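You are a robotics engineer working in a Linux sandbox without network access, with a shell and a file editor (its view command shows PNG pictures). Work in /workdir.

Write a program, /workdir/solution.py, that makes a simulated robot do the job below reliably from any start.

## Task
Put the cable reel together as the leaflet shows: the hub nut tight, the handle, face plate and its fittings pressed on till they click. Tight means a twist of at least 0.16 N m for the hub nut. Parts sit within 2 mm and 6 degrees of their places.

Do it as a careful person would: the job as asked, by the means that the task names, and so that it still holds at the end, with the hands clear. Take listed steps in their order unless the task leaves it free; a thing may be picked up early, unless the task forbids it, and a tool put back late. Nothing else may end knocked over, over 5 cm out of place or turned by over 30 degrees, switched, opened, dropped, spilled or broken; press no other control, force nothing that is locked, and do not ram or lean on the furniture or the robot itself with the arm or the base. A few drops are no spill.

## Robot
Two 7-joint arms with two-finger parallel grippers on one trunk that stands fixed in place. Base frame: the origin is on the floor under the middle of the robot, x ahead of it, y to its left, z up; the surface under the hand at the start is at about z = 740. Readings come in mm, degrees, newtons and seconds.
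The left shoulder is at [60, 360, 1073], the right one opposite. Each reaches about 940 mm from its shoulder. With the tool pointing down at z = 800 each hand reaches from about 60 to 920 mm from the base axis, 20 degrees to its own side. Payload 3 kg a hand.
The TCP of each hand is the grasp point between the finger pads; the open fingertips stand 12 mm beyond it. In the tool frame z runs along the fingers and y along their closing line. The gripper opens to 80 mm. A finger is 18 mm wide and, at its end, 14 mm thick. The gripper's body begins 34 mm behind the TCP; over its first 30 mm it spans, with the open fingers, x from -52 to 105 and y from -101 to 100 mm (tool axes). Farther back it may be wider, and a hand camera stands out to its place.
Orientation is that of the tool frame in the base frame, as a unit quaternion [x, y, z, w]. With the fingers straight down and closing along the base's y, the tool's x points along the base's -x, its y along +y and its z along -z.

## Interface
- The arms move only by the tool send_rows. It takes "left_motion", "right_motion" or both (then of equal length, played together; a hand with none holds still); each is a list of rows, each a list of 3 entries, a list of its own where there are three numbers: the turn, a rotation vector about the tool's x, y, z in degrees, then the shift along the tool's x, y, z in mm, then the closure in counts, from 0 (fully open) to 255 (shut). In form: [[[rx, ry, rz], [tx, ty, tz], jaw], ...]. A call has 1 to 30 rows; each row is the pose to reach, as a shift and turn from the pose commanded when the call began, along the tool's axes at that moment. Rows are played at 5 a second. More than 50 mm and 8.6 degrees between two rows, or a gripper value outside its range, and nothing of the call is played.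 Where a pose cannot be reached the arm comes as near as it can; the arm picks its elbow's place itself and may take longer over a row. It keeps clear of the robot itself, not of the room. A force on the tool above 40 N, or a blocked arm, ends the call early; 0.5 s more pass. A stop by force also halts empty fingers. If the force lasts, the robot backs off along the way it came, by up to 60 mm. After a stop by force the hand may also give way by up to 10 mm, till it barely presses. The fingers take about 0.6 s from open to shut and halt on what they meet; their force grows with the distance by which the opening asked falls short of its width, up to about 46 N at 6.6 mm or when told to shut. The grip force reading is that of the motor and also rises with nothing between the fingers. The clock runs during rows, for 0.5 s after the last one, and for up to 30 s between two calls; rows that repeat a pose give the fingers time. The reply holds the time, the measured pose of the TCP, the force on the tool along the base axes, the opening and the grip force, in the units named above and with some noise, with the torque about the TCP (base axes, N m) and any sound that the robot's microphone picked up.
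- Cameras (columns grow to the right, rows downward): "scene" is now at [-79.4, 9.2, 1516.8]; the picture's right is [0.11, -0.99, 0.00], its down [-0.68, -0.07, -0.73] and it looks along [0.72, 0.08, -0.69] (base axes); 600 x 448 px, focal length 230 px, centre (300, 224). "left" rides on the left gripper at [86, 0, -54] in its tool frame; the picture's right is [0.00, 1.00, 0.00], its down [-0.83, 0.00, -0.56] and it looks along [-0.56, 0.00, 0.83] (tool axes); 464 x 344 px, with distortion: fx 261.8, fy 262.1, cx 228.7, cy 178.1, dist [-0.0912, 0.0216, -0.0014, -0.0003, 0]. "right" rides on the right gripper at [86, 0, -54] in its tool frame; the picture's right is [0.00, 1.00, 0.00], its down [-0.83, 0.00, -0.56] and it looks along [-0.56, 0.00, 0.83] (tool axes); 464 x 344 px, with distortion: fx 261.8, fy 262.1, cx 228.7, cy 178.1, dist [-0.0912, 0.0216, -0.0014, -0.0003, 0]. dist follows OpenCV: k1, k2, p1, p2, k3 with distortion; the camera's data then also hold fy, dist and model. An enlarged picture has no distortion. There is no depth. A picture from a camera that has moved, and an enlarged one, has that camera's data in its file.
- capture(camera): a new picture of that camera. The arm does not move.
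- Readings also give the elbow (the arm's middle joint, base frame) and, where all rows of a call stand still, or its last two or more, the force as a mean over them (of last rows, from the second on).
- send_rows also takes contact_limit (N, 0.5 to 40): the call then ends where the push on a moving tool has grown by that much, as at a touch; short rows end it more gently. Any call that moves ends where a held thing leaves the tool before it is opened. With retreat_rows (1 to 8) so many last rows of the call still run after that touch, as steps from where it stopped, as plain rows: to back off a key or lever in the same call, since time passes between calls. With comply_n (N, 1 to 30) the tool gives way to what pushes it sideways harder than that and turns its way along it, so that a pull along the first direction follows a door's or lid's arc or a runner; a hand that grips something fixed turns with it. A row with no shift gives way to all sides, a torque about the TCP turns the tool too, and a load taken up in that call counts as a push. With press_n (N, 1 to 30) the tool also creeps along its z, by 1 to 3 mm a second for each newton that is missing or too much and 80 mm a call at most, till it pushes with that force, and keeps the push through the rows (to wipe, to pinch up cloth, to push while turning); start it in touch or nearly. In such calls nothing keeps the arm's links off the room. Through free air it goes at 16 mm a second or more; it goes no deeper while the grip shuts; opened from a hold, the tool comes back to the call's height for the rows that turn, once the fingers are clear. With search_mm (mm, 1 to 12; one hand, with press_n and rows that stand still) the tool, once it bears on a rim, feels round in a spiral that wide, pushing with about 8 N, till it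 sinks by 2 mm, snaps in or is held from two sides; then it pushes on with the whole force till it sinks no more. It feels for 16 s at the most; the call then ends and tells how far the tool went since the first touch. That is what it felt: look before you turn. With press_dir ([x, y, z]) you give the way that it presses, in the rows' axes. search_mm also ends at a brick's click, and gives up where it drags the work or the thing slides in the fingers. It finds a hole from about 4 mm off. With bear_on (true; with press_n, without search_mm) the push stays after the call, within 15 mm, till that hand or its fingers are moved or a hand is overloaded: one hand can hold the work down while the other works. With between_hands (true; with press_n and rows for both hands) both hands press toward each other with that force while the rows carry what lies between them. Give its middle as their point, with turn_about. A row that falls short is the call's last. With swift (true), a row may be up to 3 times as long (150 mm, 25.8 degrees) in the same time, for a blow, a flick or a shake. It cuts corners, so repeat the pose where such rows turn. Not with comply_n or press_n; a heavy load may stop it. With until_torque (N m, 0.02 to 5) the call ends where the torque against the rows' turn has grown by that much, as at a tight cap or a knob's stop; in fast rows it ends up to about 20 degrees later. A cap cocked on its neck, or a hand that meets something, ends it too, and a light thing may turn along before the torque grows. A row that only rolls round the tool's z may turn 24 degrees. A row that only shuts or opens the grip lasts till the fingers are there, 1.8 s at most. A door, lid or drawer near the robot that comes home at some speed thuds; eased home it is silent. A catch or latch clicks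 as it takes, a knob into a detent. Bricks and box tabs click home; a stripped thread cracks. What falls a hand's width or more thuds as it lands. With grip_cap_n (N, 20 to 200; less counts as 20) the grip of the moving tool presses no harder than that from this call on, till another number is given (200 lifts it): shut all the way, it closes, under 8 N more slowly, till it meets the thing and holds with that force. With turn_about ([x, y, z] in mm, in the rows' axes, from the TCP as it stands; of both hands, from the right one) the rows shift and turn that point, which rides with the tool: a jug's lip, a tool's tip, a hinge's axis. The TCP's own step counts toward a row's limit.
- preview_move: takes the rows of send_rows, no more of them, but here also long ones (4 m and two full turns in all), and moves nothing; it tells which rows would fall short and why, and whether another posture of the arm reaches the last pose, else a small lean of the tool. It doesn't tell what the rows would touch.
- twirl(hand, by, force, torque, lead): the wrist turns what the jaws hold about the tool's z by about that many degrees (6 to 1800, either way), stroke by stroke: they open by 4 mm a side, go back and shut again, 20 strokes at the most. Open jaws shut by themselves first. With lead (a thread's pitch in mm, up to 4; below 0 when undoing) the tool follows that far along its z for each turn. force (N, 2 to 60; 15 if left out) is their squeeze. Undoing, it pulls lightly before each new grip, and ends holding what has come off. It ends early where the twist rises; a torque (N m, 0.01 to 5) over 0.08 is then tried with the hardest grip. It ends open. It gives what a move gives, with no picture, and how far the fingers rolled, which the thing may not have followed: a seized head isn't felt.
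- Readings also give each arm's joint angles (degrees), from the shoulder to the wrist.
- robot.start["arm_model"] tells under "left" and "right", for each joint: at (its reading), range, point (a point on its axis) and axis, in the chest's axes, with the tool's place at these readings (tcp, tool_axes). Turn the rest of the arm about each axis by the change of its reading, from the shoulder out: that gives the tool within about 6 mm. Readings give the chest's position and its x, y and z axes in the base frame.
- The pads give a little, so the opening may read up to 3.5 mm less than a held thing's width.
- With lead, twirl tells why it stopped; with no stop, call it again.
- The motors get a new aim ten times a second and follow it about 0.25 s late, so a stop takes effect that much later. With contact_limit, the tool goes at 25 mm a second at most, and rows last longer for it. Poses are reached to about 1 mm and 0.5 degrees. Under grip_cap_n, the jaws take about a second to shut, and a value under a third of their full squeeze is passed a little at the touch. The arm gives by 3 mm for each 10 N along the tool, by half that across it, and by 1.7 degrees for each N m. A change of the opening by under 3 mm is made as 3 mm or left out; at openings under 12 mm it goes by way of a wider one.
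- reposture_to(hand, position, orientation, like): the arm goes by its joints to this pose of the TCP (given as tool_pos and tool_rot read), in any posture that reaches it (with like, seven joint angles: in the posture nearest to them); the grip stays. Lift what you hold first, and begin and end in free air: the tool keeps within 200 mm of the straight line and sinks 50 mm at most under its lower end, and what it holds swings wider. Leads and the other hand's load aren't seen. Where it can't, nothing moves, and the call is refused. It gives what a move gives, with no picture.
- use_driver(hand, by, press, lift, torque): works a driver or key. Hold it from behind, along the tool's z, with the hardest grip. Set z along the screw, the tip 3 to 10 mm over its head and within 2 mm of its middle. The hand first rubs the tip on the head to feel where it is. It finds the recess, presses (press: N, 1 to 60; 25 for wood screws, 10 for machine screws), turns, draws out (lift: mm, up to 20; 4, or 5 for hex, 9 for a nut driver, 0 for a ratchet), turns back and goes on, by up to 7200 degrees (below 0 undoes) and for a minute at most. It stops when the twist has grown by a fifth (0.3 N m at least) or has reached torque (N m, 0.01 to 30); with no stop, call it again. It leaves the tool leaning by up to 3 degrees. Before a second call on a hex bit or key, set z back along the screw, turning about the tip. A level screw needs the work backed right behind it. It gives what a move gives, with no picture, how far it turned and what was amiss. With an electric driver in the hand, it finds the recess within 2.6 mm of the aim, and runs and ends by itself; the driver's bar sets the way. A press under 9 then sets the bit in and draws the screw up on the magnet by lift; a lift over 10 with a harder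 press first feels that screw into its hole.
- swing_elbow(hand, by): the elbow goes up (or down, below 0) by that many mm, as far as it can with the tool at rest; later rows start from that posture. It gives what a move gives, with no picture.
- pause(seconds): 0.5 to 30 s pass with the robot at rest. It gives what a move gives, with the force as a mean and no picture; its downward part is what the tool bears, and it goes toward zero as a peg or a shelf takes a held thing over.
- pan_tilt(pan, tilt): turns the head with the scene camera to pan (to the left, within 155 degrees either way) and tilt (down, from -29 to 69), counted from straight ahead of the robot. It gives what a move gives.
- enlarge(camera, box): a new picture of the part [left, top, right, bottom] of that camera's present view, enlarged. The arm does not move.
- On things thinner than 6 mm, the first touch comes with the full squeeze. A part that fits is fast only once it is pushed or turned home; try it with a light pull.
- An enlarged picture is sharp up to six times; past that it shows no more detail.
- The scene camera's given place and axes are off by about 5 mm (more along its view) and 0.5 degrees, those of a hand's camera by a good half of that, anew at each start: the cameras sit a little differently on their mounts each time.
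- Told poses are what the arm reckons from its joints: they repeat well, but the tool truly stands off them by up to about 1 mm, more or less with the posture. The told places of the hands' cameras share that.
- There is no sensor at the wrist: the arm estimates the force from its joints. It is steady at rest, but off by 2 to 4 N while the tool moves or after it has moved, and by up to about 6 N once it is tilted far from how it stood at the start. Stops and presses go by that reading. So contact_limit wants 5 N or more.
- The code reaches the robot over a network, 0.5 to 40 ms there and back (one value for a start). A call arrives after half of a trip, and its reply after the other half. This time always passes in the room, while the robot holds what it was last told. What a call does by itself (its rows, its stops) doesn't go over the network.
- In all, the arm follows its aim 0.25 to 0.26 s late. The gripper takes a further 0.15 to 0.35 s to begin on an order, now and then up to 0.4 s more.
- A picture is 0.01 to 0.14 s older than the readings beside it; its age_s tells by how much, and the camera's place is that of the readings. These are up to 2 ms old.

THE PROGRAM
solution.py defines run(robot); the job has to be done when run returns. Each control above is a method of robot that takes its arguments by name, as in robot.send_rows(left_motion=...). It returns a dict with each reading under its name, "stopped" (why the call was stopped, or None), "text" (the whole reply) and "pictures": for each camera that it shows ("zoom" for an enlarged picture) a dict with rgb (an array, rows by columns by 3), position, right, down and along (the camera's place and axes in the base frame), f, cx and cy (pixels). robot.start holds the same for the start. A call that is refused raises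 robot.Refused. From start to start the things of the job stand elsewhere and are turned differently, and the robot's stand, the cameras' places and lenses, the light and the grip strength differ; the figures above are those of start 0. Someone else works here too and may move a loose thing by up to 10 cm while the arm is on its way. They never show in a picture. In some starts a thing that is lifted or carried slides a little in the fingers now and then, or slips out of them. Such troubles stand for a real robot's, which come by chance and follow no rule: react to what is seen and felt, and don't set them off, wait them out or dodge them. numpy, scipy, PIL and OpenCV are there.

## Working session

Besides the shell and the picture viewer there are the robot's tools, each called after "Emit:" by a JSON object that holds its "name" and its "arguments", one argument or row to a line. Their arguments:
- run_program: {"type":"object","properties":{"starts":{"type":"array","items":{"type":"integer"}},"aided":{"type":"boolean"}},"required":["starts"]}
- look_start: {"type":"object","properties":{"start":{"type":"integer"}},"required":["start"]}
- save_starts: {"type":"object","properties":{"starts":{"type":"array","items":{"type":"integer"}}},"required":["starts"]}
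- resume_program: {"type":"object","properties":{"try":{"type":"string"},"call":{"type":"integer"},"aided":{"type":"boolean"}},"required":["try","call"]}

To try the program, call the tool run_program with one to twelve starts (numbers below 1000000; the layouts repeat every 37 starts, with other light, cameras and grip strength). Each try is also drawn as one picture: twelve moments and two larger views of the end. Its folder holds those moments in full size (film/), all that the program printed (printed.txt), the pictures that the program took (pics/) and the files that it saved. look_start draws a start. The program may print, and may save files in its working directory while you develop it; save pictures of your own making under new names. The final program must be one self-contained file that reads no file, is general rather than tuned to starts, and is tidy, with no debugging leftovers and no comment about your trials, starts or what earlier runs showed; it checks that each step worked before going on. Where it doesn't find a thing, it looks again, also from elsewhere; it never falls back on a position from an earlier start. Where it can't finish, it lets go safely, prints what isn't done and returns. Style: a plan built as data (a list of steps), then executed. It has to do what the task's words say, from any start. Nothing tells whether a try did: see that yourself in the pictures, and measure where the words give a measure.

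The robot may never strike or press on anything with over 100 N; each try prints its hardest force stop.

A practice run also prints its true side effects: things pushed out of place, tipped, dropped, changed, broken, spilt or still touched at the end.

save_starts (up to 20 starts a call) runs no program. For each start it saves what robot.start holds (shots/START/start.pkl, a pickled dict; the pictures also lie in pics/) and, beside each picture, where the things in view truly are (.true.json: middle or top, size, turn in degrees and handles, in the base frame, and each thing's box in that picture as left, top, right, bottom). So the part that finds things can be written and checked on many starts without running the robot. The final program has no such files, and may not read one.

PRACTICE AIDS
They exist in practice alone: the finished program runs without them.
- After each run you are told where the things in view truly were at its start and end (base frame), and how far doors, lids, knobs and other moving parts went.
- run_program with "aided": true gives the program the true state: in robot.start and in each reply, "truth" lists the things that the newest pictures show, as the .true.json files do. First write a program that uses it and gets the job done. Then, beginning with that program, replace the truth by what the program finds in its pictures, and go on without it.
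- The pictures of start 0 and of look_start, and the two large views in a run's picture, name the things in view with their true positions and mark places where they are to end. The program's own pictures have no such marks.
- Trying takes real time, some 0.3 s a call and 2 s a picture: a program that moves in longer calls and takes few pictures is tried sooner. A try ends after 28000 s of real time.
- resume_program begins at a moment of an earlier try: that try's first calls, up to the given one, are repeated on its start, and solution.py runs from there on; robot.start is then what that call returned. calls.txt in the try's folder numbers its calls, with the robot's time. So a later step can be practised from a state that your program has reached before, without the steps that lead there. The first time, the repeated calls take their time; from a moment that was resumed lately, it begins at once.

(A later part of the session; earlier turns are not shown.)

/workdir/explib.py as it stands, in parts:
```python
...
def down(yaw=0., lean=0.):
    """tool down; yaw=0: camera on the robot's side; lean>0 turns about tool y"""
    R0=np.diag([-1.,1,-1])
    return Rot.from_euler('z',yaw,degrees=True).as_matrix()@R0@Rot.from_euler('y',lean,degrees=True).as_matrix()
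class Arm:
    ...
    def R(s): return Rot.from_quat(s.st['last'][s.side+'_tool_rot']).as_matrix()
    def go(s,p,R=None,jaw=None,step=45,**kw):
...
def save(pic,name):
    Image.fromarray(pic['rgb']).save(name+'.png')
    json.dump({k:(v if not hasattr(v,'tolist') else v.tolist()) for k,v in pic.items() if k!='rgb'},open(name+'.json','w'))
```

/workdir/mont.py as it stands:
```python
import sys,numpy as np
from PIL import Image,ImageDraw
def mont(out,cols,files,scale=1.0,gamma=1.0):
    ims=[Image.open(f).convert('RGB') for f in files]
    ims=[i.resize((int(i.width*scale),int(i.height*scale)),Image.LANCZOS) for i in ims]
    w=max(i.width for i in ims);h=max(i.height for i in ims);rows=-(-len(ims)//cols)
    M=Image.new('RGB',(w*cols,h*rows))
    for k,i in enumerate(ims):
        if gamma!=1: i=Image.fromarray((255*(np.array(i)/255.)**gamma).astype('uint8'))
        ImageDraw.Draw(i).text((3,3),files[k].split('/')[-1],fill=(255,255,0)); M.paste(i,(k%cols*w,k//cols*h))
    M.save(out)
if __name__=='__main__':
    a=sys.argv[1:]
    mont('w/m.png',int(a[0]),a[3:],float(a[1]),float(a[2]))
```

View /workdir/w/m1.png

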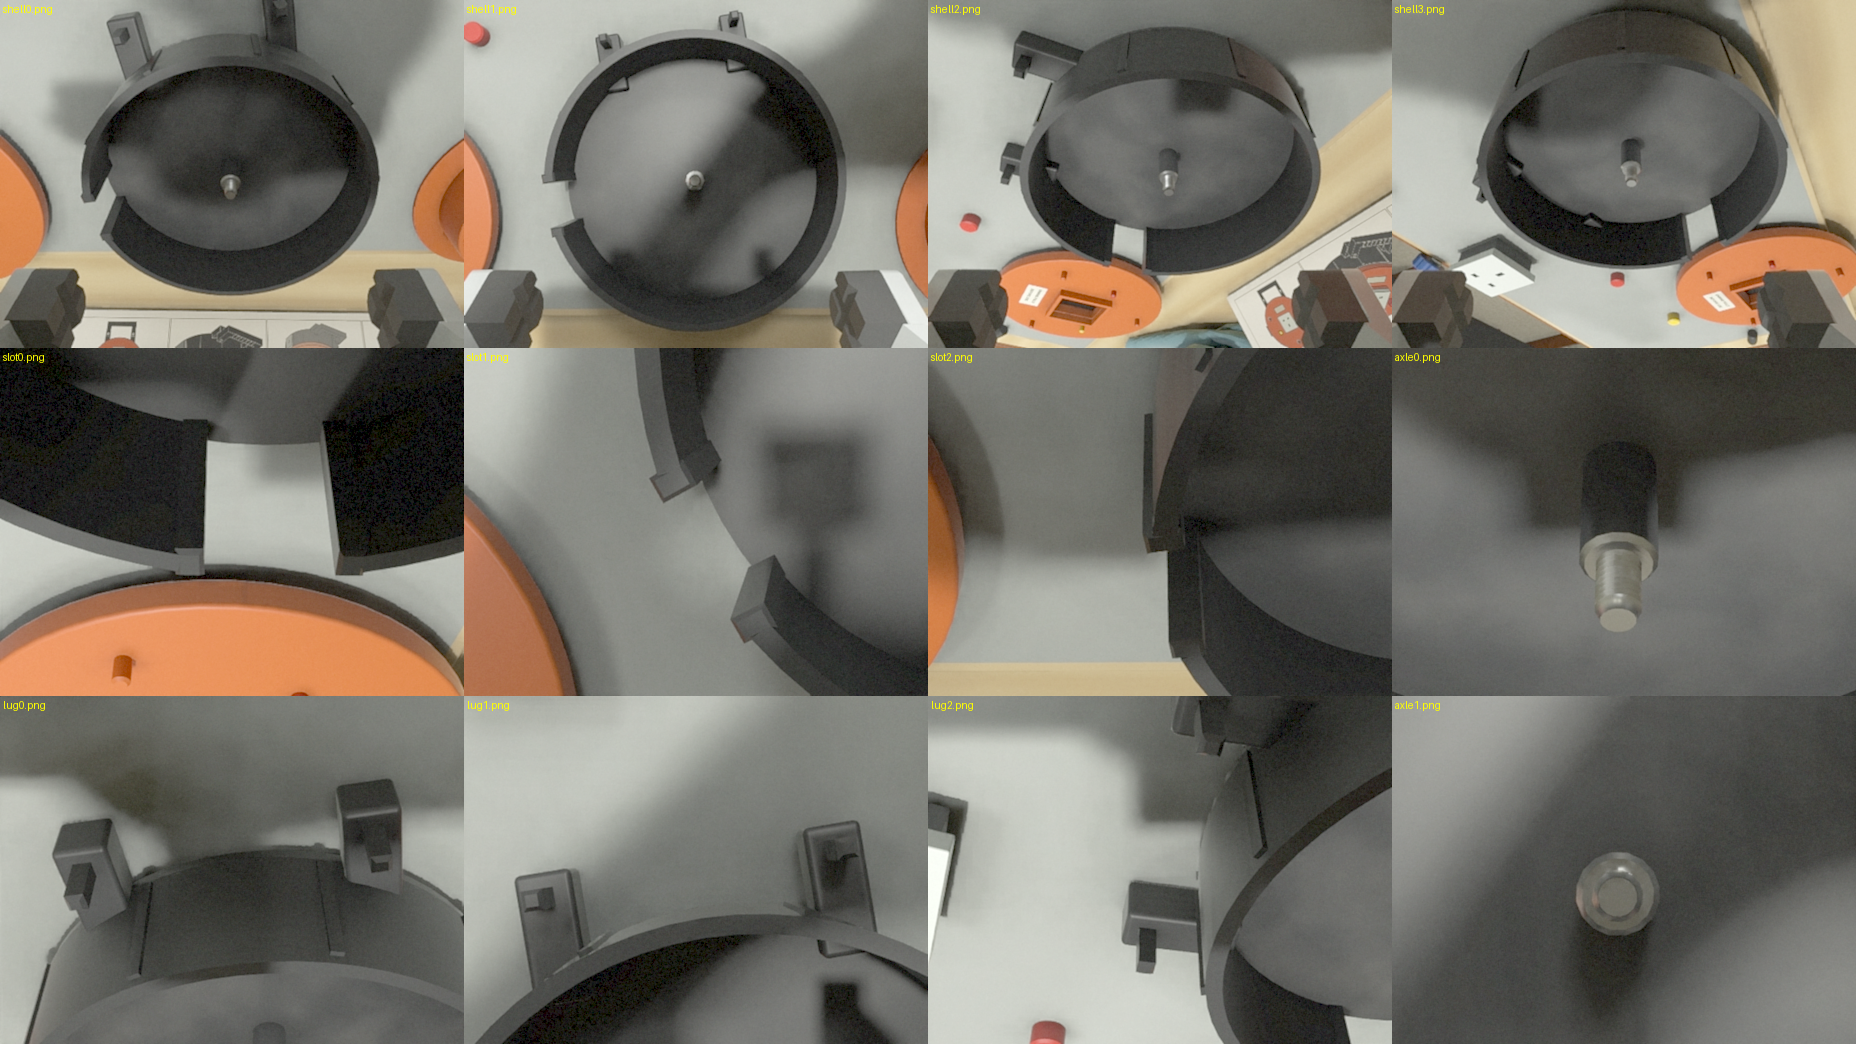

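View /workdir/w/m2.png

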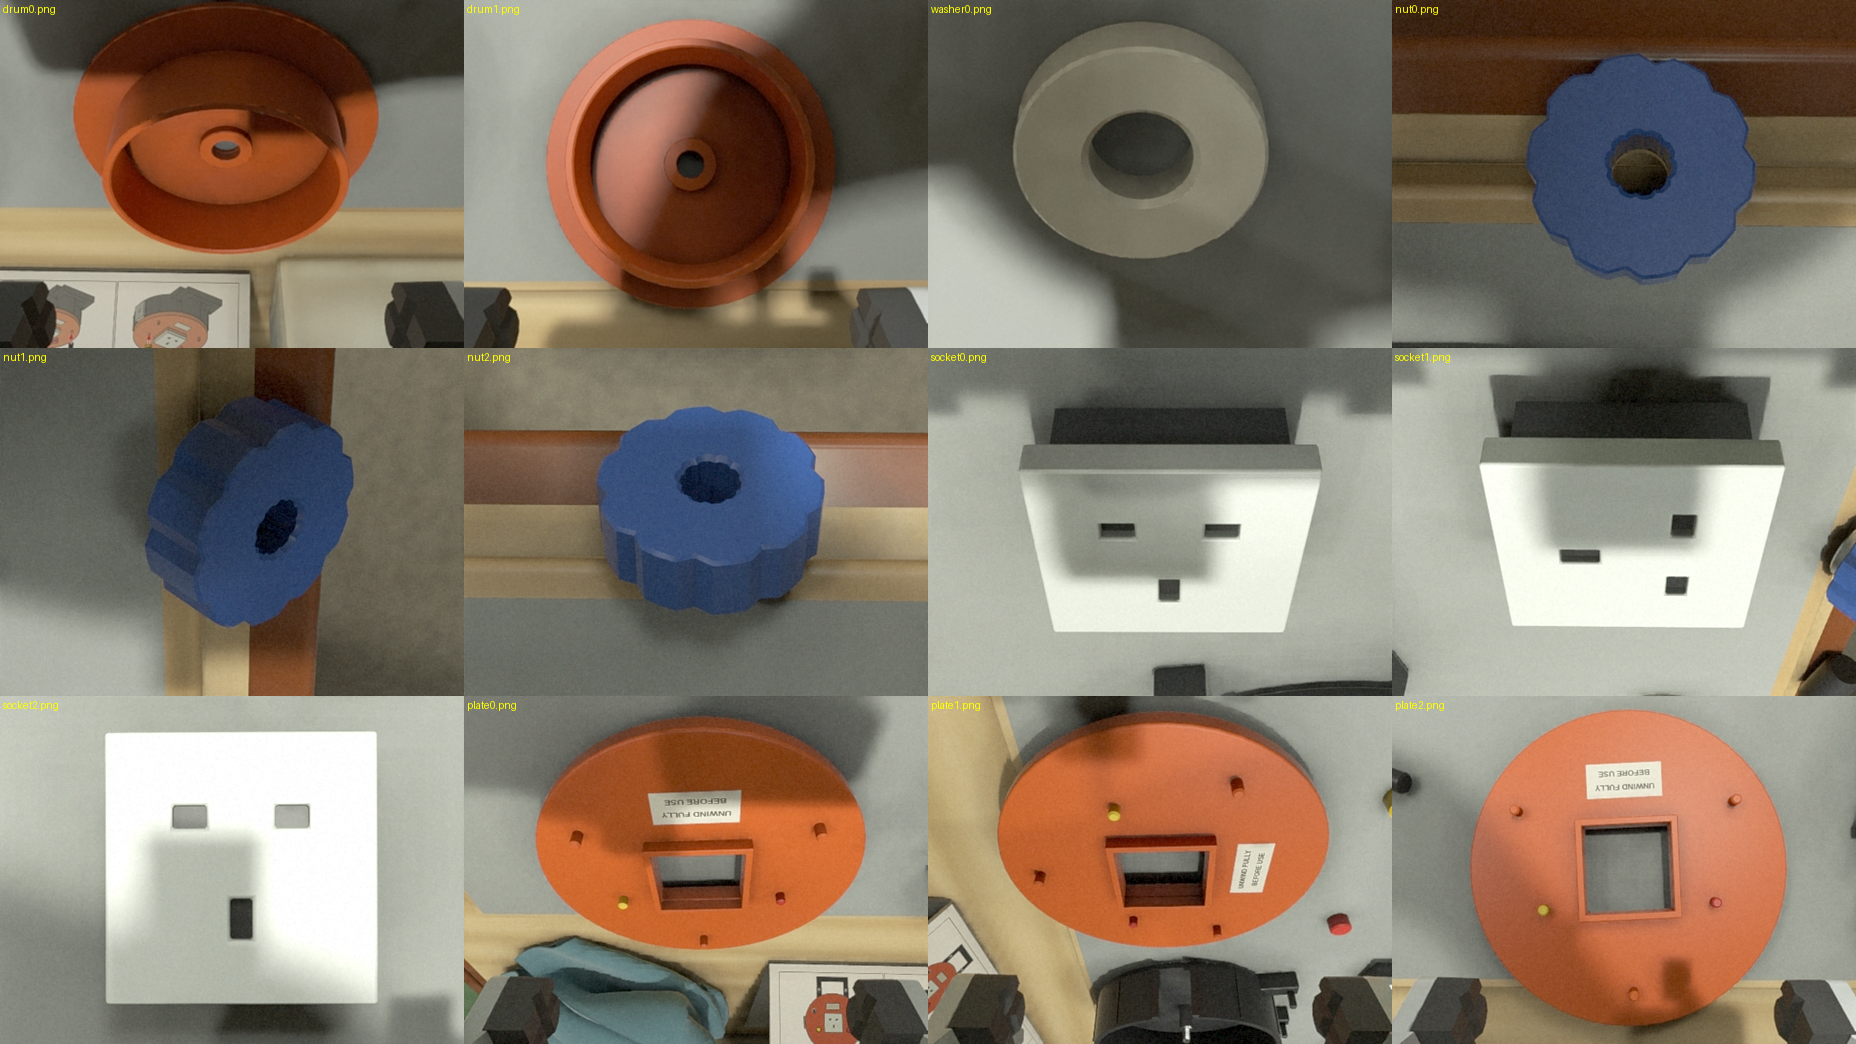

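View /workdir/w/m.png

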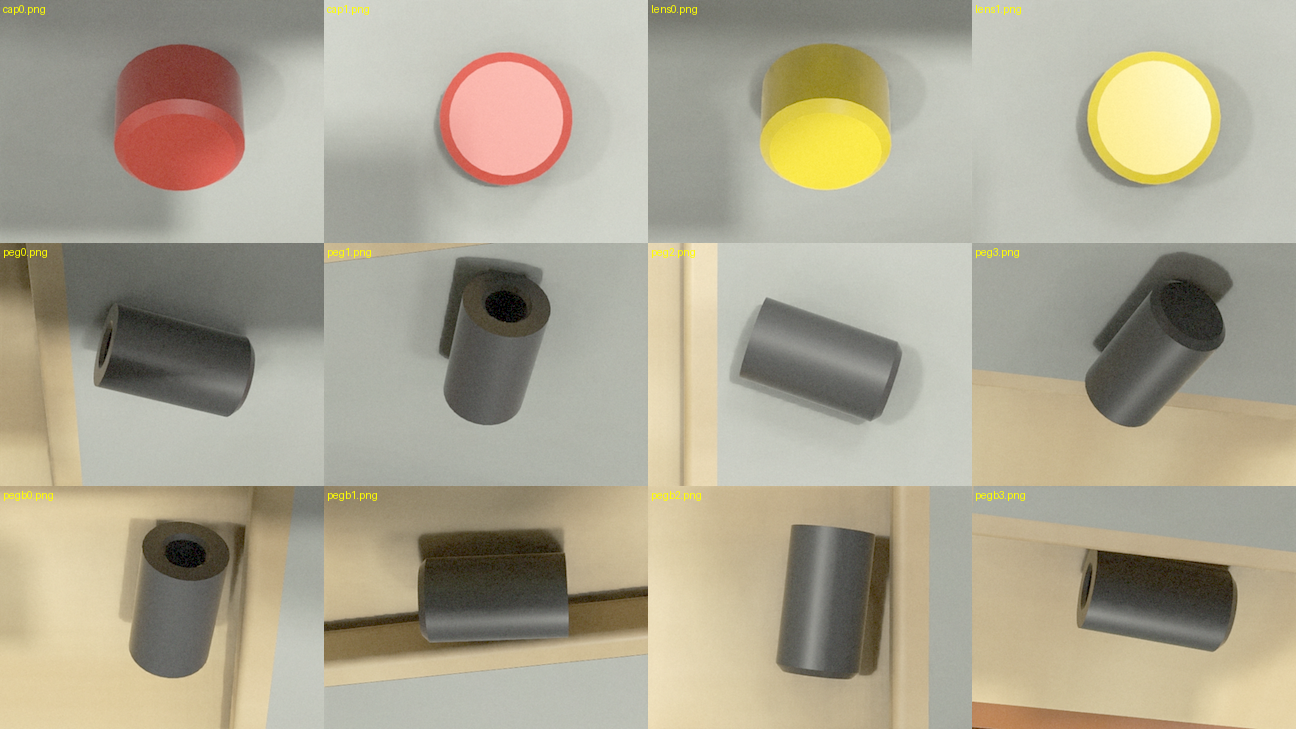

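```bash
cd /workdir
cat explib.py > solution.py; cat >> solution.py <<'EOF'
import time
def run(robot):
    st={'last':robot.start}
    L=Arm(robot,'left',st);Rr=Arm(robot,'right',st)
    Rr.go([450,-400,1100],down(0))
    L.go([450,200,950],down(0))
    for j in (0,128,200):
        L.go([450,200,950],down(0),jaw=j); r=robot.pause(seconds=1); print(j,r['left_finger_gap'])
        save(robot.capture(camera='left')['pictures']['left'],f'own{j}')
        g=r['left_finger_gap']/2
        for s in (-1,1):
            u=229+s*(g+5)*262/100
            save(robot.enlarge(camera='left',box=[u-60,235,u+60,325+19])['pictures']['zoom'],f'own{j}_{s}')
    # fine positioning
    L.jaw=0
    p0=np.array([600,150,900.])
    for k in range(3):
        r=L.go(p0,down(0)); print('a',r['t'],np.round(L.p-p0,2),r['left_tool_rot'],r['left_force'])
    r=robot.pause(seconds=1); st['last']=r; print('p',np.round(L.p-p0,2),r['left_force'])
    for d in [0.2,0.2,0.2,0.5,-0.5,-0.5,1,1,-1,-1,3,-3]:
        q=L.p
        r=robot.send_rows(left_motion=[[[0,0,0],[d,d,0],0]]);st['last']=r;print(d,r['t'],np.round(L.p-q,2),np.round(L.p-p0,2),r['left_force'])
    for d in [10,10,-10,-10,40,-40]:
        q=L.p
        r=robot.send_rows(left_motion=[[[0,0,0],[0,0,d],0]]);st['last']=r;print('z',d,r['t'],np.round(L.p-q,2),np.round(L.p-p0,2),r['left_force'])
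        r=robot.pause(seconds=0.5); st['last']=r; print('   p',np.round(L.p-p0,2),r['left_force'])
    # scene camera looks at the left hand
    L.go([420,100,1150],down(0))
    robot.pan_tilt(pan=10,tilt=35)
    def sc(name):
        p=robot.capture(camera='scene')['pictures']['scene']
        d=L.p-L.R[:,2]*90-p['position']; z=d@p['along']; u=p['cx']+p['f']*(d@p['right'])/z; v=p['cy']+p['f']*(d@p['down'])/z
        h=150*p['f']/z
        z=robot.enlarge(camera='scene',box=[u-h*4/3,v-h,u+h*4/3,v+h])['pictures']['zoom']; z['tp']=L.p; z['tR']=L.R; save(z,name)
    tilt=Rot.from_euler('y',35,degrees=True).as_matrix()
    for k,y in enumerate([10,100,10,-80,-170]):
        if k==2: L.go([420,100,1150],tilt@down(10)); continue
        L.go([420,100,1150],tilt@down(y)); sc(f'hand{k}')
    print(robot.preview_move(left_motion=[[[0,0,0],[0,0,-500],0]]))
EOF
```

```text
(no output)
```

Emit:
{"name": "run_program", "arguments": {
  "starts": [11],
  "aided": true
}}

```text
start 11: the program ran to its end; ended at 55 s after 61 calls; force stops 0; side effects: none; picture: runs/006_start11/film.png
truly, at the start (base frame, mm): reel shell middle [616.0, 31.0, 775.0], turned -81.0 degrees; lead guide middle [416.0, 223.0, 770.0], turned 126.0 degrees; nylon washer middle [407.0, 165.0, 753.0], turned 158.0 degrees; nylon washer middle [415.0, 100.0, 753.0], turned -90.0 degrees; winding drum middle [660.0, 262.0, 768.0], turned 66.0 degrees; carrying handle middle [445.0, 363.0, 758.0], turned 28.0 degrees; hub nut middle [364.0, -6.0, 753.0], turned 78.0 degrees; face plate middle [653.0, -207.0, 762.0], turned -87.0 degrees; socket module middle [430.0, -34.0, 761.0], turned -90.0 degrees; reset cap middle [516.0, -130.0, 754.0], turned 53.0 degrees; pilot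 lens middle [527.0, -251.0, 754.0], turned -156.0 degrees; winding peg middle [597.0, -356.0, 756.0], turned -9.0 degrees; grey work board middle [550.0, 20.0, 744.0], turned -90.0 degrees; lifeboat middle [525.0, -530.0, 746.0], turned -90.0 degrees; reel leaflet middle [916.0, 68.0, 873.0], turned -92.0 degrees; cabin block middle [625.0, -535.0, 747.0], turned -90.0 degrees
truly, at the end (base frame, mm): reel shell middle [616.0, 31.0, 775.0], turned -81.0 degrees; lead guide middle [416.0, 223.0, 770.0], turned 126.0 degrees; nylon washer middle [407.0, 165.0, 753.0], turned 158.0 degrees; nylon washer middle [415.0, 100.0, 753.0], turned -90.0 degrees; winding drum middle [660.0, 262.0, 768.0], turned 66.0 degrees; carrying handle middle [445.0, 363.0, 758.0], turned 28.0 degrees; hub nut middle [364.0, -6.0, 753.0], turned 78.0 degrees; face plate middle [653.0, -207.0, 762.0], turned -87.0 degrees; socket module middle [430.0, -34.0, 761.0], turned -90.0 degrees; reset cap middle [516.0, -130.0, 754.0], turned 53.0 degrees; pilot lens middle [527.0, -251.0, 754.0], turned -156.0 degrees; winding peg middle [354.0, 78.0, 747.0], turned 166.0 degrees; winding peg middle [597.0, -356.0, 756.0], turned -9.0 degrees; winding peg middle [407.0, -391.0, 747.0], turned -6.0 degrees; lifeboat middle [525.0, -530.0, 746.0], turned -90.0 degrees; lifeboat middle [525.0, -600.0, 746.0], turned -90.0 degrees
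 degrees; no clear posture reaches the last pose from here)', 'left hand would fall short': 'row 1 (row 1: the arm is stretched; short by 311.0 mm and 0.0 degrees; no clear posture reaches the last pose from here)', 'truth': [{'name': 'reel shell', 'centre': [616.0, 31.0, 775.0], 'size': [188.0, 207.0, 53.0], 'yaw': -81.0, 'tilt': 0, 'foot_top_z': [749.0, 802.0]}, {'name': 'lead guide', 'centre': [416.0, 223.0, 770.0], 'size': [17.0, 38.0, 43.0], 'yaw': 126.0, 'tilt': 0, 'foot_top_z': [749.0, 792.0]}, {'name': 'nylon washer', 'centre': [407.0, 165.0, 753.0], 'size': [36.0, 36.0, 8.0], 'yaw': 158.0, 'tilt': 0, 'foot_top_z': [749.0, 757.0]}, {'name': 'nylon washer', 'centre': [415.0, 100.0, 753.0], 'size': [36.0, 36.0, 8.0], 'yaw': -90.0, 'tilt': 0, 'foot_top_z': [749.0, 757.0]}, {'name': 'winding drum', 'centre': [660.0, 262.0, 768.0], 'size': [156.0, 156.0, 38.0], 'yaw': 66.0, 'tilt': 0, 'foot_top_z': [749.0, 786.0]}, {'name': 'carrying handle', 'centre': [445.0, 363.0, 758.0], 'size': [106.0, 50.0, 18.0], 'yaw': 28.0, 'tilt': 0, 'foot_top_z': [749.0, 767.0]}, {'name': 'hub nut', 'centre': [364.0, -6.0, 753.0], 'size': [32.0, 30.0, 15.0], 'yaw': 78.0, 'tilt': 44, 'foot_top_z': [735.0, 772.0]}, {'name': 'face plate', 'centre': [653.0, -207.0, 762.0], 'size': [188.0, 188.0, 27.0], 'yaw': -87.0, 'tilt': 0, 'foot_top_z': [749.0, 776.0]}, {'name': 'socket module', 'centre': [430.0, -34.0, 761.0], 'size': [59.0, 59.0, 25.0], 'yaw': -90.0, 'tilt': 0, 'foot_top_z': [749.0, 774.0]}, {'name': 'reset cap', 'centre': [516.0, -130.0, 754.0], 'size': [16.0, 16.0, 11.0], 'yaw': 53.0, 'tilt': 0, 'foot_top_z': [749.0, 760.0]}, {'name': 'pilot lens', 'centre': [527.0, -251.0, 754.0], 'size': [16.0, 16.0, 11.0], 'yaw': -156.0, 'tilt': 0, 'foot_top_z': [749.0, 760.0]}, {'name': 'winding peg',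 'centre': [354.0, 78.0, 747.0], 'size': [14.0, 14.0, 24.0], 'yaw': 166.0, 'tilt': 90, 'foot_top_z': [738.0, 755.0]}, {'name': 'winding peg', 'centre': [597.0, -356.0, 756.0], 'size': [14.0, 14.0, 24.0], 'yaw': -9.0, 'tilt': 90, 'foot_top_z': [749.0, 763.0]}, {'name': 'winding peg', 'centre': [407.0, -391.0, 747.0], 'size': [14.0, 14.0, 24.0], 'yaw': -6.0, 'tilt': 90, 'foot_top_z': [740.0, 754.0]}, {'name': 'lifeboat', 'centre': [525.0, -530.0, 746.0], 'size': [36.0, 13.0, 13.0], 'yaw': -90.0, 'tilt': 0, 'foot_top_z': [740.0, 753.0]}, {'name': 'lifeboat', 'centre': [525.0, -600.0, 746.0], 'size': [36.0, 13.0, 13.0], 'yaw': -90.0, 'tilt': 0, 'foot_top_z': [740.0, 753.0]}], 'pictures': {}}
```

```bash
cd /workdir; R=runs/006_start11; grep -v '^left\|^right\|^le$' $R/printed.txt | cut -c1-600 | head -60; python3 mont.py 3 1.0 0.5 $R/own0.png $R/own0_*.png $R/own200.png $R/own200_*.png; cp w/m.png w/m1.png; python3 mont.py 2 1.2 0.7 $R/hand?.png
```

```text
0 80.0
128 40.0
200 17.0
a 13.6 [-0.2 -0.5 -0.5] [-0.001, 1.0, 0.001, 0.001] [-1.6, 0.9, 1.6]
a 15.1 [-0.2 -0.4 -0.1] [-0.001, 1.0, 0.001, -0.003] [0.0, 0.9, 1.7]
a 15.8 [0.5 0.6 0.1] [-0.001, 1.0, 0.001, 0.001] [-0.6, 1.2, 1.8]
p [0.4 0.7 0. ] [-0.8, 1.3, 1.8]
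0.2 18.0 [0. 0. 0.] [0.4 0.7 0. ] [-0.8, 1.3, 1.8]
0.2 18.7 [-1.2  0.1  0.1] [-0.8  0.8  0.1] [-0.6, 1.0, 1.6]
0.2 19.4 [ 0.7 -0.1 -0.1] [-0.1  0.7  0. ] [0.0, 1.5, 1.5]
0.5 20.1 [-0.9  1.2 -0.1] [-1.   1.9 -0.1] [-0.3, 1.1, 1.0]
-0.5 20.8 [ 1.  -1.1  0. ] [ 0.   0.8 -0.1] [-0.8, 1.2, 1.2]
-0.5 21.6 [-0.1  0.  -0.1] [-0.1  0.8 -0.2] [-0.6, 1.2, 1.2]
1 22.3 [-1.1  1.1 -0.2] [-1.2  1.9 -0.4] [0.1, 0.2, 0.3]
1 23.0 [-0.9  1.1  0. ] [-2.1  3.  -0.4] [-0.8, 1.3, 0.2]
-1 23.7 [ 1.  -1.4  0.3] [-1.1  1.6 -0.1] [-0.2, 1.4, 1.4]
-1 24.4 [ 1.  -0.7  0. ] [-0.1  0.9 -0.1] [0.0, 1.1, 2.2]
3 25.1 [-3.   2.6 -0.3] [-3.1  3.5 -0.4] [-0.7, 1.2, 1.1]
-3 25.8 [ 3.  -2.5  0.5] [-0.1  1.   0.1] [0.3, 1.0, 2.1]
z 10 26.5 [  0.   -0.4 -10.8] [ -0.1   0.6 -10.7] [-0.7, 1.5, 2.4]
   p [  0.    0.6 -10.2] [-0.7, 1.5, 2.3]
z 10 28.2 [ 0.3  0.2 -9.4] [  0.3   0.8 -19.6] [-0.3, 0.4, 1.3]
   p [  0.1   0.9 -19.8] [-0.3, 0.4, 1.1]
z -10 30.0 [-0.3 -0.2 10.2] [-0.2  0.7 -9.6] [-0.7, 0.6, 0.9]
   p [ -0.2   0.6 -10.1] [-0.6, 0.9, 1.0]
z -10 31.7 [0.  0.4 9.9] [-0.2  1.  -0.2] [-1.2, 0.8, 0.5]
   p [-0.1  0.9  0. ] [-1.2, 0.8, 0.8]
z 40 33.4 [  0.4  -0.6 -39.3] [  0.3   0.3 -39.3] [-0.1, 0.5, 2.1]
   p [  0.1   0.5 -39.8] [0.4, 0.7, 1.7]
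z -40 35.1 [ 0.   0.6 39.9] [0.1 1.1 0.1] [0.6, 0.8, 1.1]
   p [0.2 0.9 0.1] [-0.3, 0.6, 1.8]
{'stopped': None, 'text': 'left hand would fall short: row 1 (row 1: the arm is stretched; short by 311.0 mm and 0.0 degrees; no clear posture reaches the last pose from here)', 'left hand would fall short': 'row 1 (row 1: the arm is stretched; short by 311.0 mm and 0.0 degrees; no clear posture reaches the last pose from here)', 'truth': [{'name': 'reel shell', 'centre': [616.0, 31.0, 775.0], 'size': [188.0, 207.0, 53.0], 'yaw': -81.0, 'tilt': 0, 'foot_top_z': [749.0, 802.0]}, {'name': 'lead guide', 'centre': [416.0, 223.0, 770.0], 'size': [17.0, 38.0, 43.0], 'yaw': 126.0, 'tilt': 0, 'foot_to
```

View /workdir/w/m1.png

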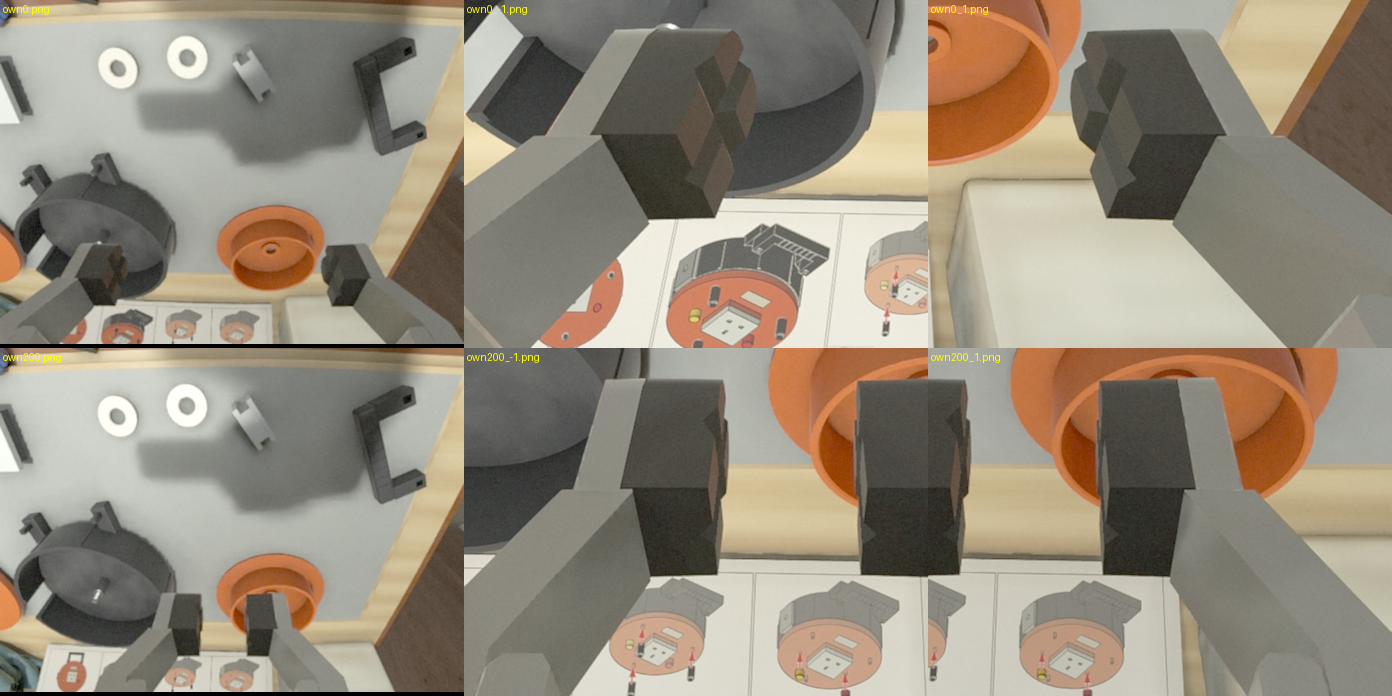

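View /workdir/w/m.png

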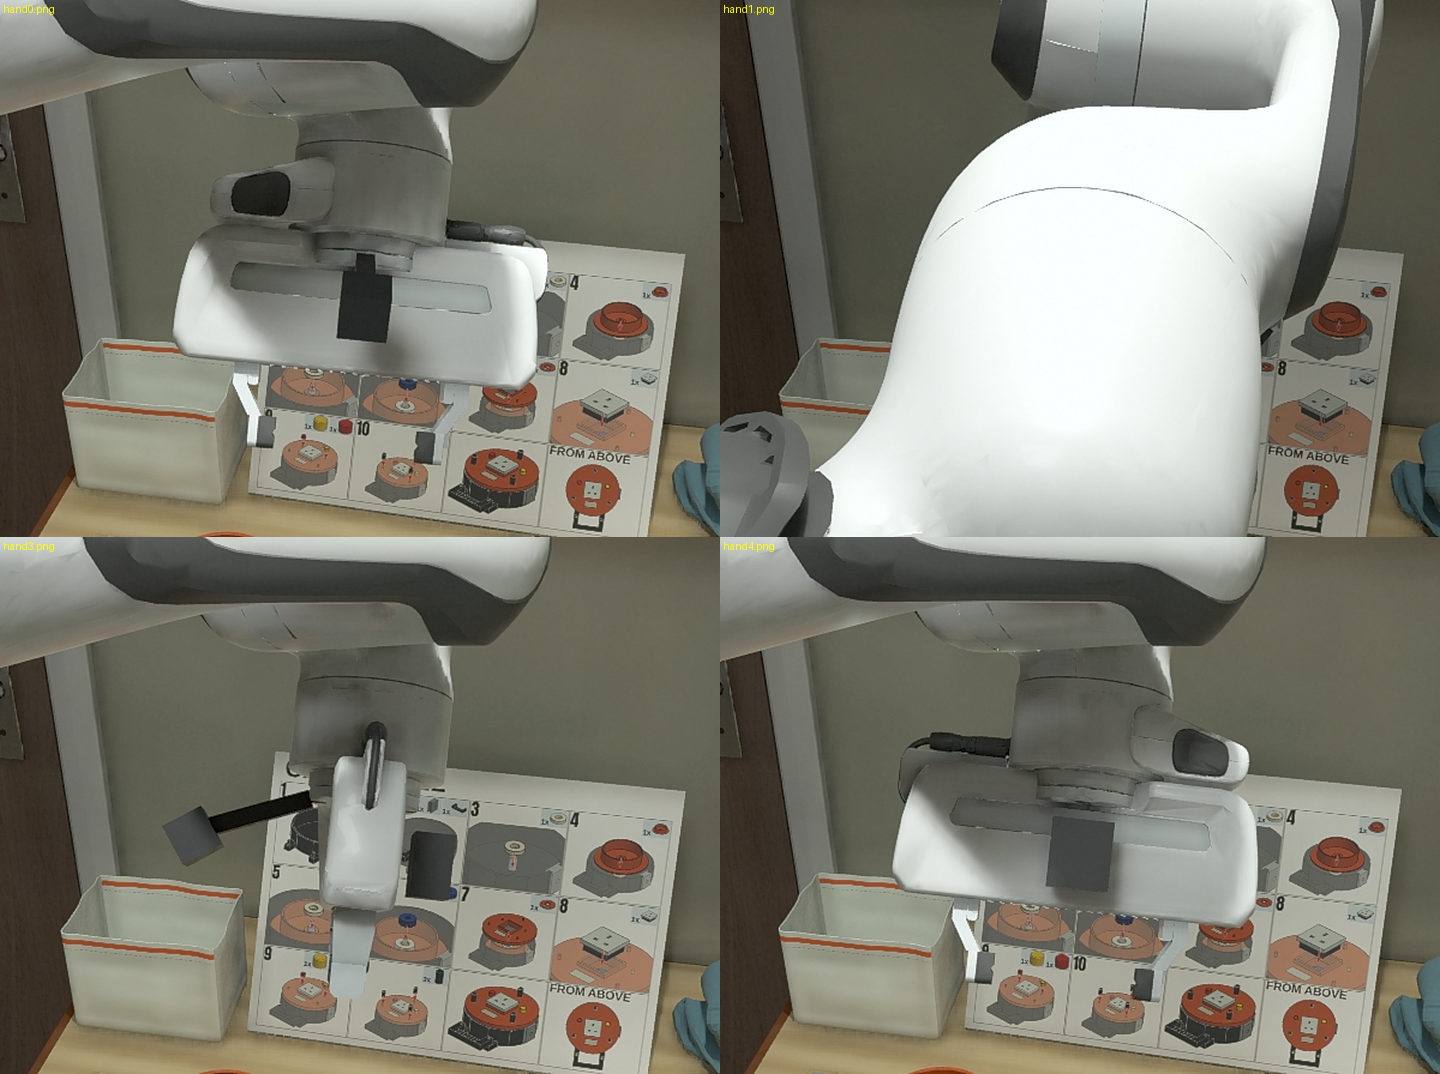

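```bash
cd /workdir; mkdir -p src
cat > src/a_geo.py <<'EOF'
import itertools
from dataclasses import dataclass, field

import cv2
import numpy as np
from scipy.spatial.transform import Rotation


# ---------------------------------------------------------------- poses (4 x 4 matrices, mm and degrees)

UP = np.array([0.0, 0.0, 1.0])


def shift(x=0.0, y=0.0, z=0.0):
    pose = np.eye(4)
    pose[:3, 3] = x, y, z
    return pose


def spin(vector):
    pose = np.eye(4)
    pose[:3, :3] = cv2.Rodrigues(np.radians(np.asarray(vector, float)))[0]
    return pose


def rot_x(angle):
    return spin((angle, 0, 0))


def rot_y(angle):
    return spin((0, angle, 0))


def rot_z(angle):
    return spin((0, 0, angle))


def inverse(pose):
    back = np.eye(4)
    back[:3, :3] = pose[:3, :3].T
    back[:3, 3] = -pose[:3, :3].T @ pose[:3, 3]
    return back


def place(pose, points):
    return np.asarray(points, float) @ pose[:3, :3].T + pose[:3, 3]


def moved_to(pose, position):
    moved = pose.copy()
    moved[:3, 3] = position
    return moved


def turn_between(a, b):
    """Rotation vector, in the outer frame, that turns pose a into pose b."""
    return Rotation.from_matrix(b[:3, :3] @ a[:3, :3].T).as_rotvec(degrees=True)


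def nudged(pose, step, pivot):
    """The pose shifted by step[:3] and turned by step[3:] about a pivot, all in the outer frame."""
    return shift(*(pivot + step[:3])) @ spin(step[3:]) @ shift(*-pivot) @ pose


def norm(vector):
    return float(np.linalg.norm(vector))


def unit(vectors):
    vectors = np.asarray(vectors, float)
    return vectors / (np.linalg.norm(vectors, axis=-1, keepdims=True) + 1e-12)


def wrap(angle, period=360.0):
    return (angle + period / 2) % period - period / 2


def heading(vector):
    return float(np.degrees(np.arctan2(vector[1], vector[0])))


def compass(angle):
    return np.array([np.cos(np.radians(angle)), np.sin(np.radians(angle)), 0.0])


def angle_between(a, b):
    return float(np.degrees(np.arccos(np.clip(unit(a) @ unit(b), -1, 1))))


def swung(a, b):
    """The least turn that takes direction a to direction b."""
    axis = np.cross(a, b)
    return spin(unit(axis if norm(axis) > 1e-9 else np.cross(a, (0.6, 0.7, 0.3))) * angle_between(a, b))


def tilt_of(pose):
    return angle_between(pose[:3, 2], UP)


def levelled(pose):
    return moved_to(swung(pose[:3, 2], UP) @ pose, pose[:3, 3])
EOF
cat > src/b_shapes.py <<'EOF'


# ---------------------------------------------------------------- solids

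def half_planes(corners):
    """Outward normals and offsets of the sides of a convex, counter-clockwise polygon."""
    sides = unit(np.roll(corners, -1, 0) - corners)
    normals = np.c_[sides[:, 1], -sides[:, 0]]
    return normals, (normals * corners).sum(1)


def along(a, b, step):
    """Evenly spread points between a and b, each with the line's direction."""
    count = int(norm(b - a) / step + 0.937)
    share = (np.arange(count)[:, None] + 0.5) / max(count, 1)
    return np.c_[a + share * (b - a), np.tile(unit(b - a), (count, 1))]


class Prism:
    """A convex outline in x and y, drawn out from z0 to z1."""

    def __init__(self, corners, z0, z1, cut=False):
        self.corners, self.z0, self.z1, self.cut = np.array(corners, float), z0, z1, cut
        self.normals, self.offsets = half_planes(self.corners)

    def depth(self, points):
        sideways = (self.offsets[:, None] - self.normals @ points[:, :2].T).min(0)
        return np.minimum(sideways, np.minimum(points[:, 2] - self.z0, self.z1 - points[:, 2]))

    def edges(self, step):
        low, high = (np.c_[self.corners, np.full(len(self.corners), z)] for z in (self.z0, self.z1))
        ends = [*zip(low, np.roll(low, 1, 0)), *zip(high, np.roll(high, 1, 0)), *zip(low, high)]
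        return np.vstack([along(a, b, step) for a, b in ends])

    def contours(self, eye, step):
        return np.zeros((0, 6))


class Lathe:
    """A convex profile in radius and height, turned about an upright axis."""

    def __init__(self, profile, centre=(0, 0), cut=False):
        self.profile, self.centre, self.cut = np.array(profile, float), np.array(centre, float), cut
        normals, offsets = half_planes(self.profile)
        off_axis = (self.profile[:, 0] + np.roll(self.profile[:, 0], -1)) > 0
        self.normals, self.offsets = normals[off_axis], offsets[off_axis]
        self.sides = list(zip(self.profile[off_axis], np.roll(self.profile, -1, 0)[off_axis]))

    def depth(self, points):
        radius = np.hypot(points[:, 0] - self.centre[0], points[:, 1] - self.centre[1])
        return (self.offsets[:, None] - self.normals @ np.stack([radius, points[:, 2]])).min(0)

    def edges(self, step):
        rings = []
        for radius, z in self.profile[self.profile[:, 0] > 0]:
            turn = np.linspace(0, 2 * np.pi, max(16, int(2 * np.pi * radius / step)), endpoint=False)
            cos, sin, zero = np.cos(turn), np.sin(turn), np.zeros_like(turn)
            rings.append(np.c_[self.centre[0] + radius * cos, self.centre[1] + radius * sin, zero + z, -sin, cos, zero])
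        return np.vstack(rings)

    def contours(self, eye, step):
        """The lines at which the curved sides turn away from the eye."""
        lines, towards = [np.zeros((0, 6))], eye[:2] - self.centre
        for (a, b), (radial, axial), offset in zip(self.sides, self.normals, self.offsets):
            cosine = (offset - axial * eye[2]) / (radial * norm(towards) + 1e-9)
            if abs(radial) > 0.1 and abs(cosine) < 0.98 and not self.cut:
                for sign in (-1, 1):
                    out = compass(heading(towards) + sign * np.degrees(np.arccos(cosine)))
                    lines.append(along(*(np.r_[self.centre, z] + r * out for r, z in (a, b)), step))
        return np.vstack(lines)


def block(x0, x1, y0, y1, z0, z1, cut=False):
    (x0, x1), (y0, y1) = sorted((x0, x1)), sorted((y0, y1))
    return Prism([(x0, y0), (x1, y0), (x1, y1), (x0, y1)], z0, z1, cut)


def square(x, y, side, z0, z1, cut=False):
    return block(x - side / 2, x + side / 2, y - side / 2, y + side / 2, z0, z1, cut)


def tube(inner, outer, z0, z1, centre=(0, 0), cut=False):
    return Lathe([(inner, z0), (outer, z0), (outer, z1), (inner, z1)], centre, cut)


def stud(radius, z0, z1, bevel, centre=(0, 0)):
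    return Lathe([(0, z0), (radius, z0), (radius, z1 - bevel), (radius - bevel, z1), (0, z1)], centre)


class Solid:
    """Pieces added or cut away in turn, with points along the creases that a camera can see."""

    def __init__(self, pieces, step):
        self.pieces, self.step = pieces, step
        edges = np.vstack([piece.edges(step) for piece in pieces])
        across = unit(np.cross(edges[:, 3:], (0.31, 0.53, 0.79)))
        other = np.cross(edges[:, 3:], across)
        filled = np.mean([self.depth(edges[:, :3] + 0.2 * (np.cos(a) * across + np.sin(a) * other)) > 0
                          for a in np.linspace(0.01, 6.29, 32, endpoint=False)], 0)
        self.is_crease = (abs(filled - 0.5) > 0.05) & (abs(filled - 0.5) < 0.45)
        self.creases = edges[self.is_crease]
        self.low, self.high = self.creases[:, :3].min(0), self.creases[:, :3].max(0)
        self.middle = (self.low + self.high) / 2
        self.radius = np.linalg.norm(self.creases[:, :3] - self.middle, axis=1).max()

    def depth(self, points):
        """About how far inside the points lie; below zero outside."""
        depth = np.full(len(points), -1e3)
        for piece in self.pieces:
            depth = np.minimum(depth, -piece.depth(points)) if piece.cut else np.maximum(depth, piece.depth(points))
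        return depth

    def outline(self, eye):
        contours = np.vstack([piece.contours(eye, self.step) for piece in self.pieces])
        return np.vstack([self.creases, contours[abs(self.depth(contours[:, :3])) < 0.05]])

    def hides(self, points, eye, margin=-0.03):
        """Which points have some of this solid between them and the eye."""
        rays = unit(eye - points) + 1e-9
        a, b = (self.low - 1 - points) / rays, (self.high + 1 - points) / rays
        enter, leave = np.maximum(np.minimum(a, b).max(1), 0.5), np.maximum(a, b).min(1)
        leave = np.minimum(leave, np.linalg.norm(eye - points, axis=1))
        hidden, live = np.zeros(len(points), bool), np.flatnonzero(enter < leave)
        for _ in range(60):
            if not len(live):
                break
            gap = -self.depth(points[live] + enter[live, None] * rays[live]) - margin
            hidden[live[gap < 0]] = True
            enter[live] += np.maximum(gap, 0.5)
            live = live[(gap >= 0) & (enter[live] < leave[live])]
        return hidden
EOF
cat > dv.py <<'EOF'
"""dev helpers: load the sources, load saved pictures, draw overlays"""
import glob,json,sys,numpy as np,cv2
from PIL import Image
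def load(*names):
    g={}
    for f in sorted(glob.glob('/workdir/src/*.py')):
        if not names or f.split('/')[-1][0] in names: exec(compile(open(f).read(),f,'exec'),g)
    return g
def pic(path):
    d=json.load(open(path+'.json')); d={k:(np.array(v) if isinstance(v,list) else v) for k,v in d.items()}
    d['rgb']=np.array(Image.open(path+'.png').convert('RGB')); return d
def back(d,u,v,z):
    r=d['along']+d['right']*(u-d['cx'])/d['f']+d['down']*(v-d['cy'])/d['f']
    return d['position']+r*(z-d['position'][2])/r[2]
def ortho(d,c,z,half,yaw=0,n=700,gamma=0.6,grid=10):
    a=np.radians(yaw); s=np.linspace(-half,half,n); X,Y=np.meshgrid(s,-s)
    P=np.stack([c[0]+X*np.cos(a)-Y*np.sin(a),c[1]+X*np.sin(a)+Y*np.cos(a),X*0+z],-1)-d['position']
    zz=P@d['along']; u=d['cx']+d['f']*(P@d['right'])/zz; v=d['cy']+d['f']*(P@d['down'])/zz
    im=cv2.remap(d['rgb'],u.astype('f4'),v.astype('f4'),cv2.INTER_CUBIC); im=(255*(im/255.)**gamma).astype('uint8')
    for g in np.arange(-(half//grid)*grid,half,grid):
        k=int(round((g+half)/(2*half)*(n-1)))
        im[k,::4]=(0,255,0); im[::4,k]=(0,255,0); cv2.putText(im,str(int(g)),(k,10),0,0.35,(255,255,0)); cv2.putText(im,str(int(-g)),(0,k),0,0.35,(255,255,0))
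    return im
def grid(ims,cols,out='/workdir/w/m.png'):
    h=max(i.shape[0] for i in ims);w=max(i.shape[1] for i in ims);M=np.zeros((-(-len(ims)//cols)*h,cols*w,3),'uint8')
    for k,i in enumerate(ims): M[k//cols*h:k//cols*h+i.shape[0],k%cols*w:k%cols*w+i.shape[1]]=i
    Image.fromarray(M).save(out)
EOF
python3 - <<'EOF'
from dv import *
R='runs/005_start11/';Q='runs/004_start11/'
grid([ortho(pic(R+'shell1'),(616,31),794,125,-81,600),ortho(pic(R+'plate2'),(653,-207),766,100,-87,600),ortho(pic(Q+'handle1'),(445,363),767,60,28,600),ortho(pic(R+'drum1'),(660,262),786,90,0,600),ortho(pic(Q+'guide1'),(416,223),792,25,126,600,grid=5),ortho(pic(R+'lug1'),(616,31),769,125,-81,600)],3)
EOF
```

```text
(no output)
```

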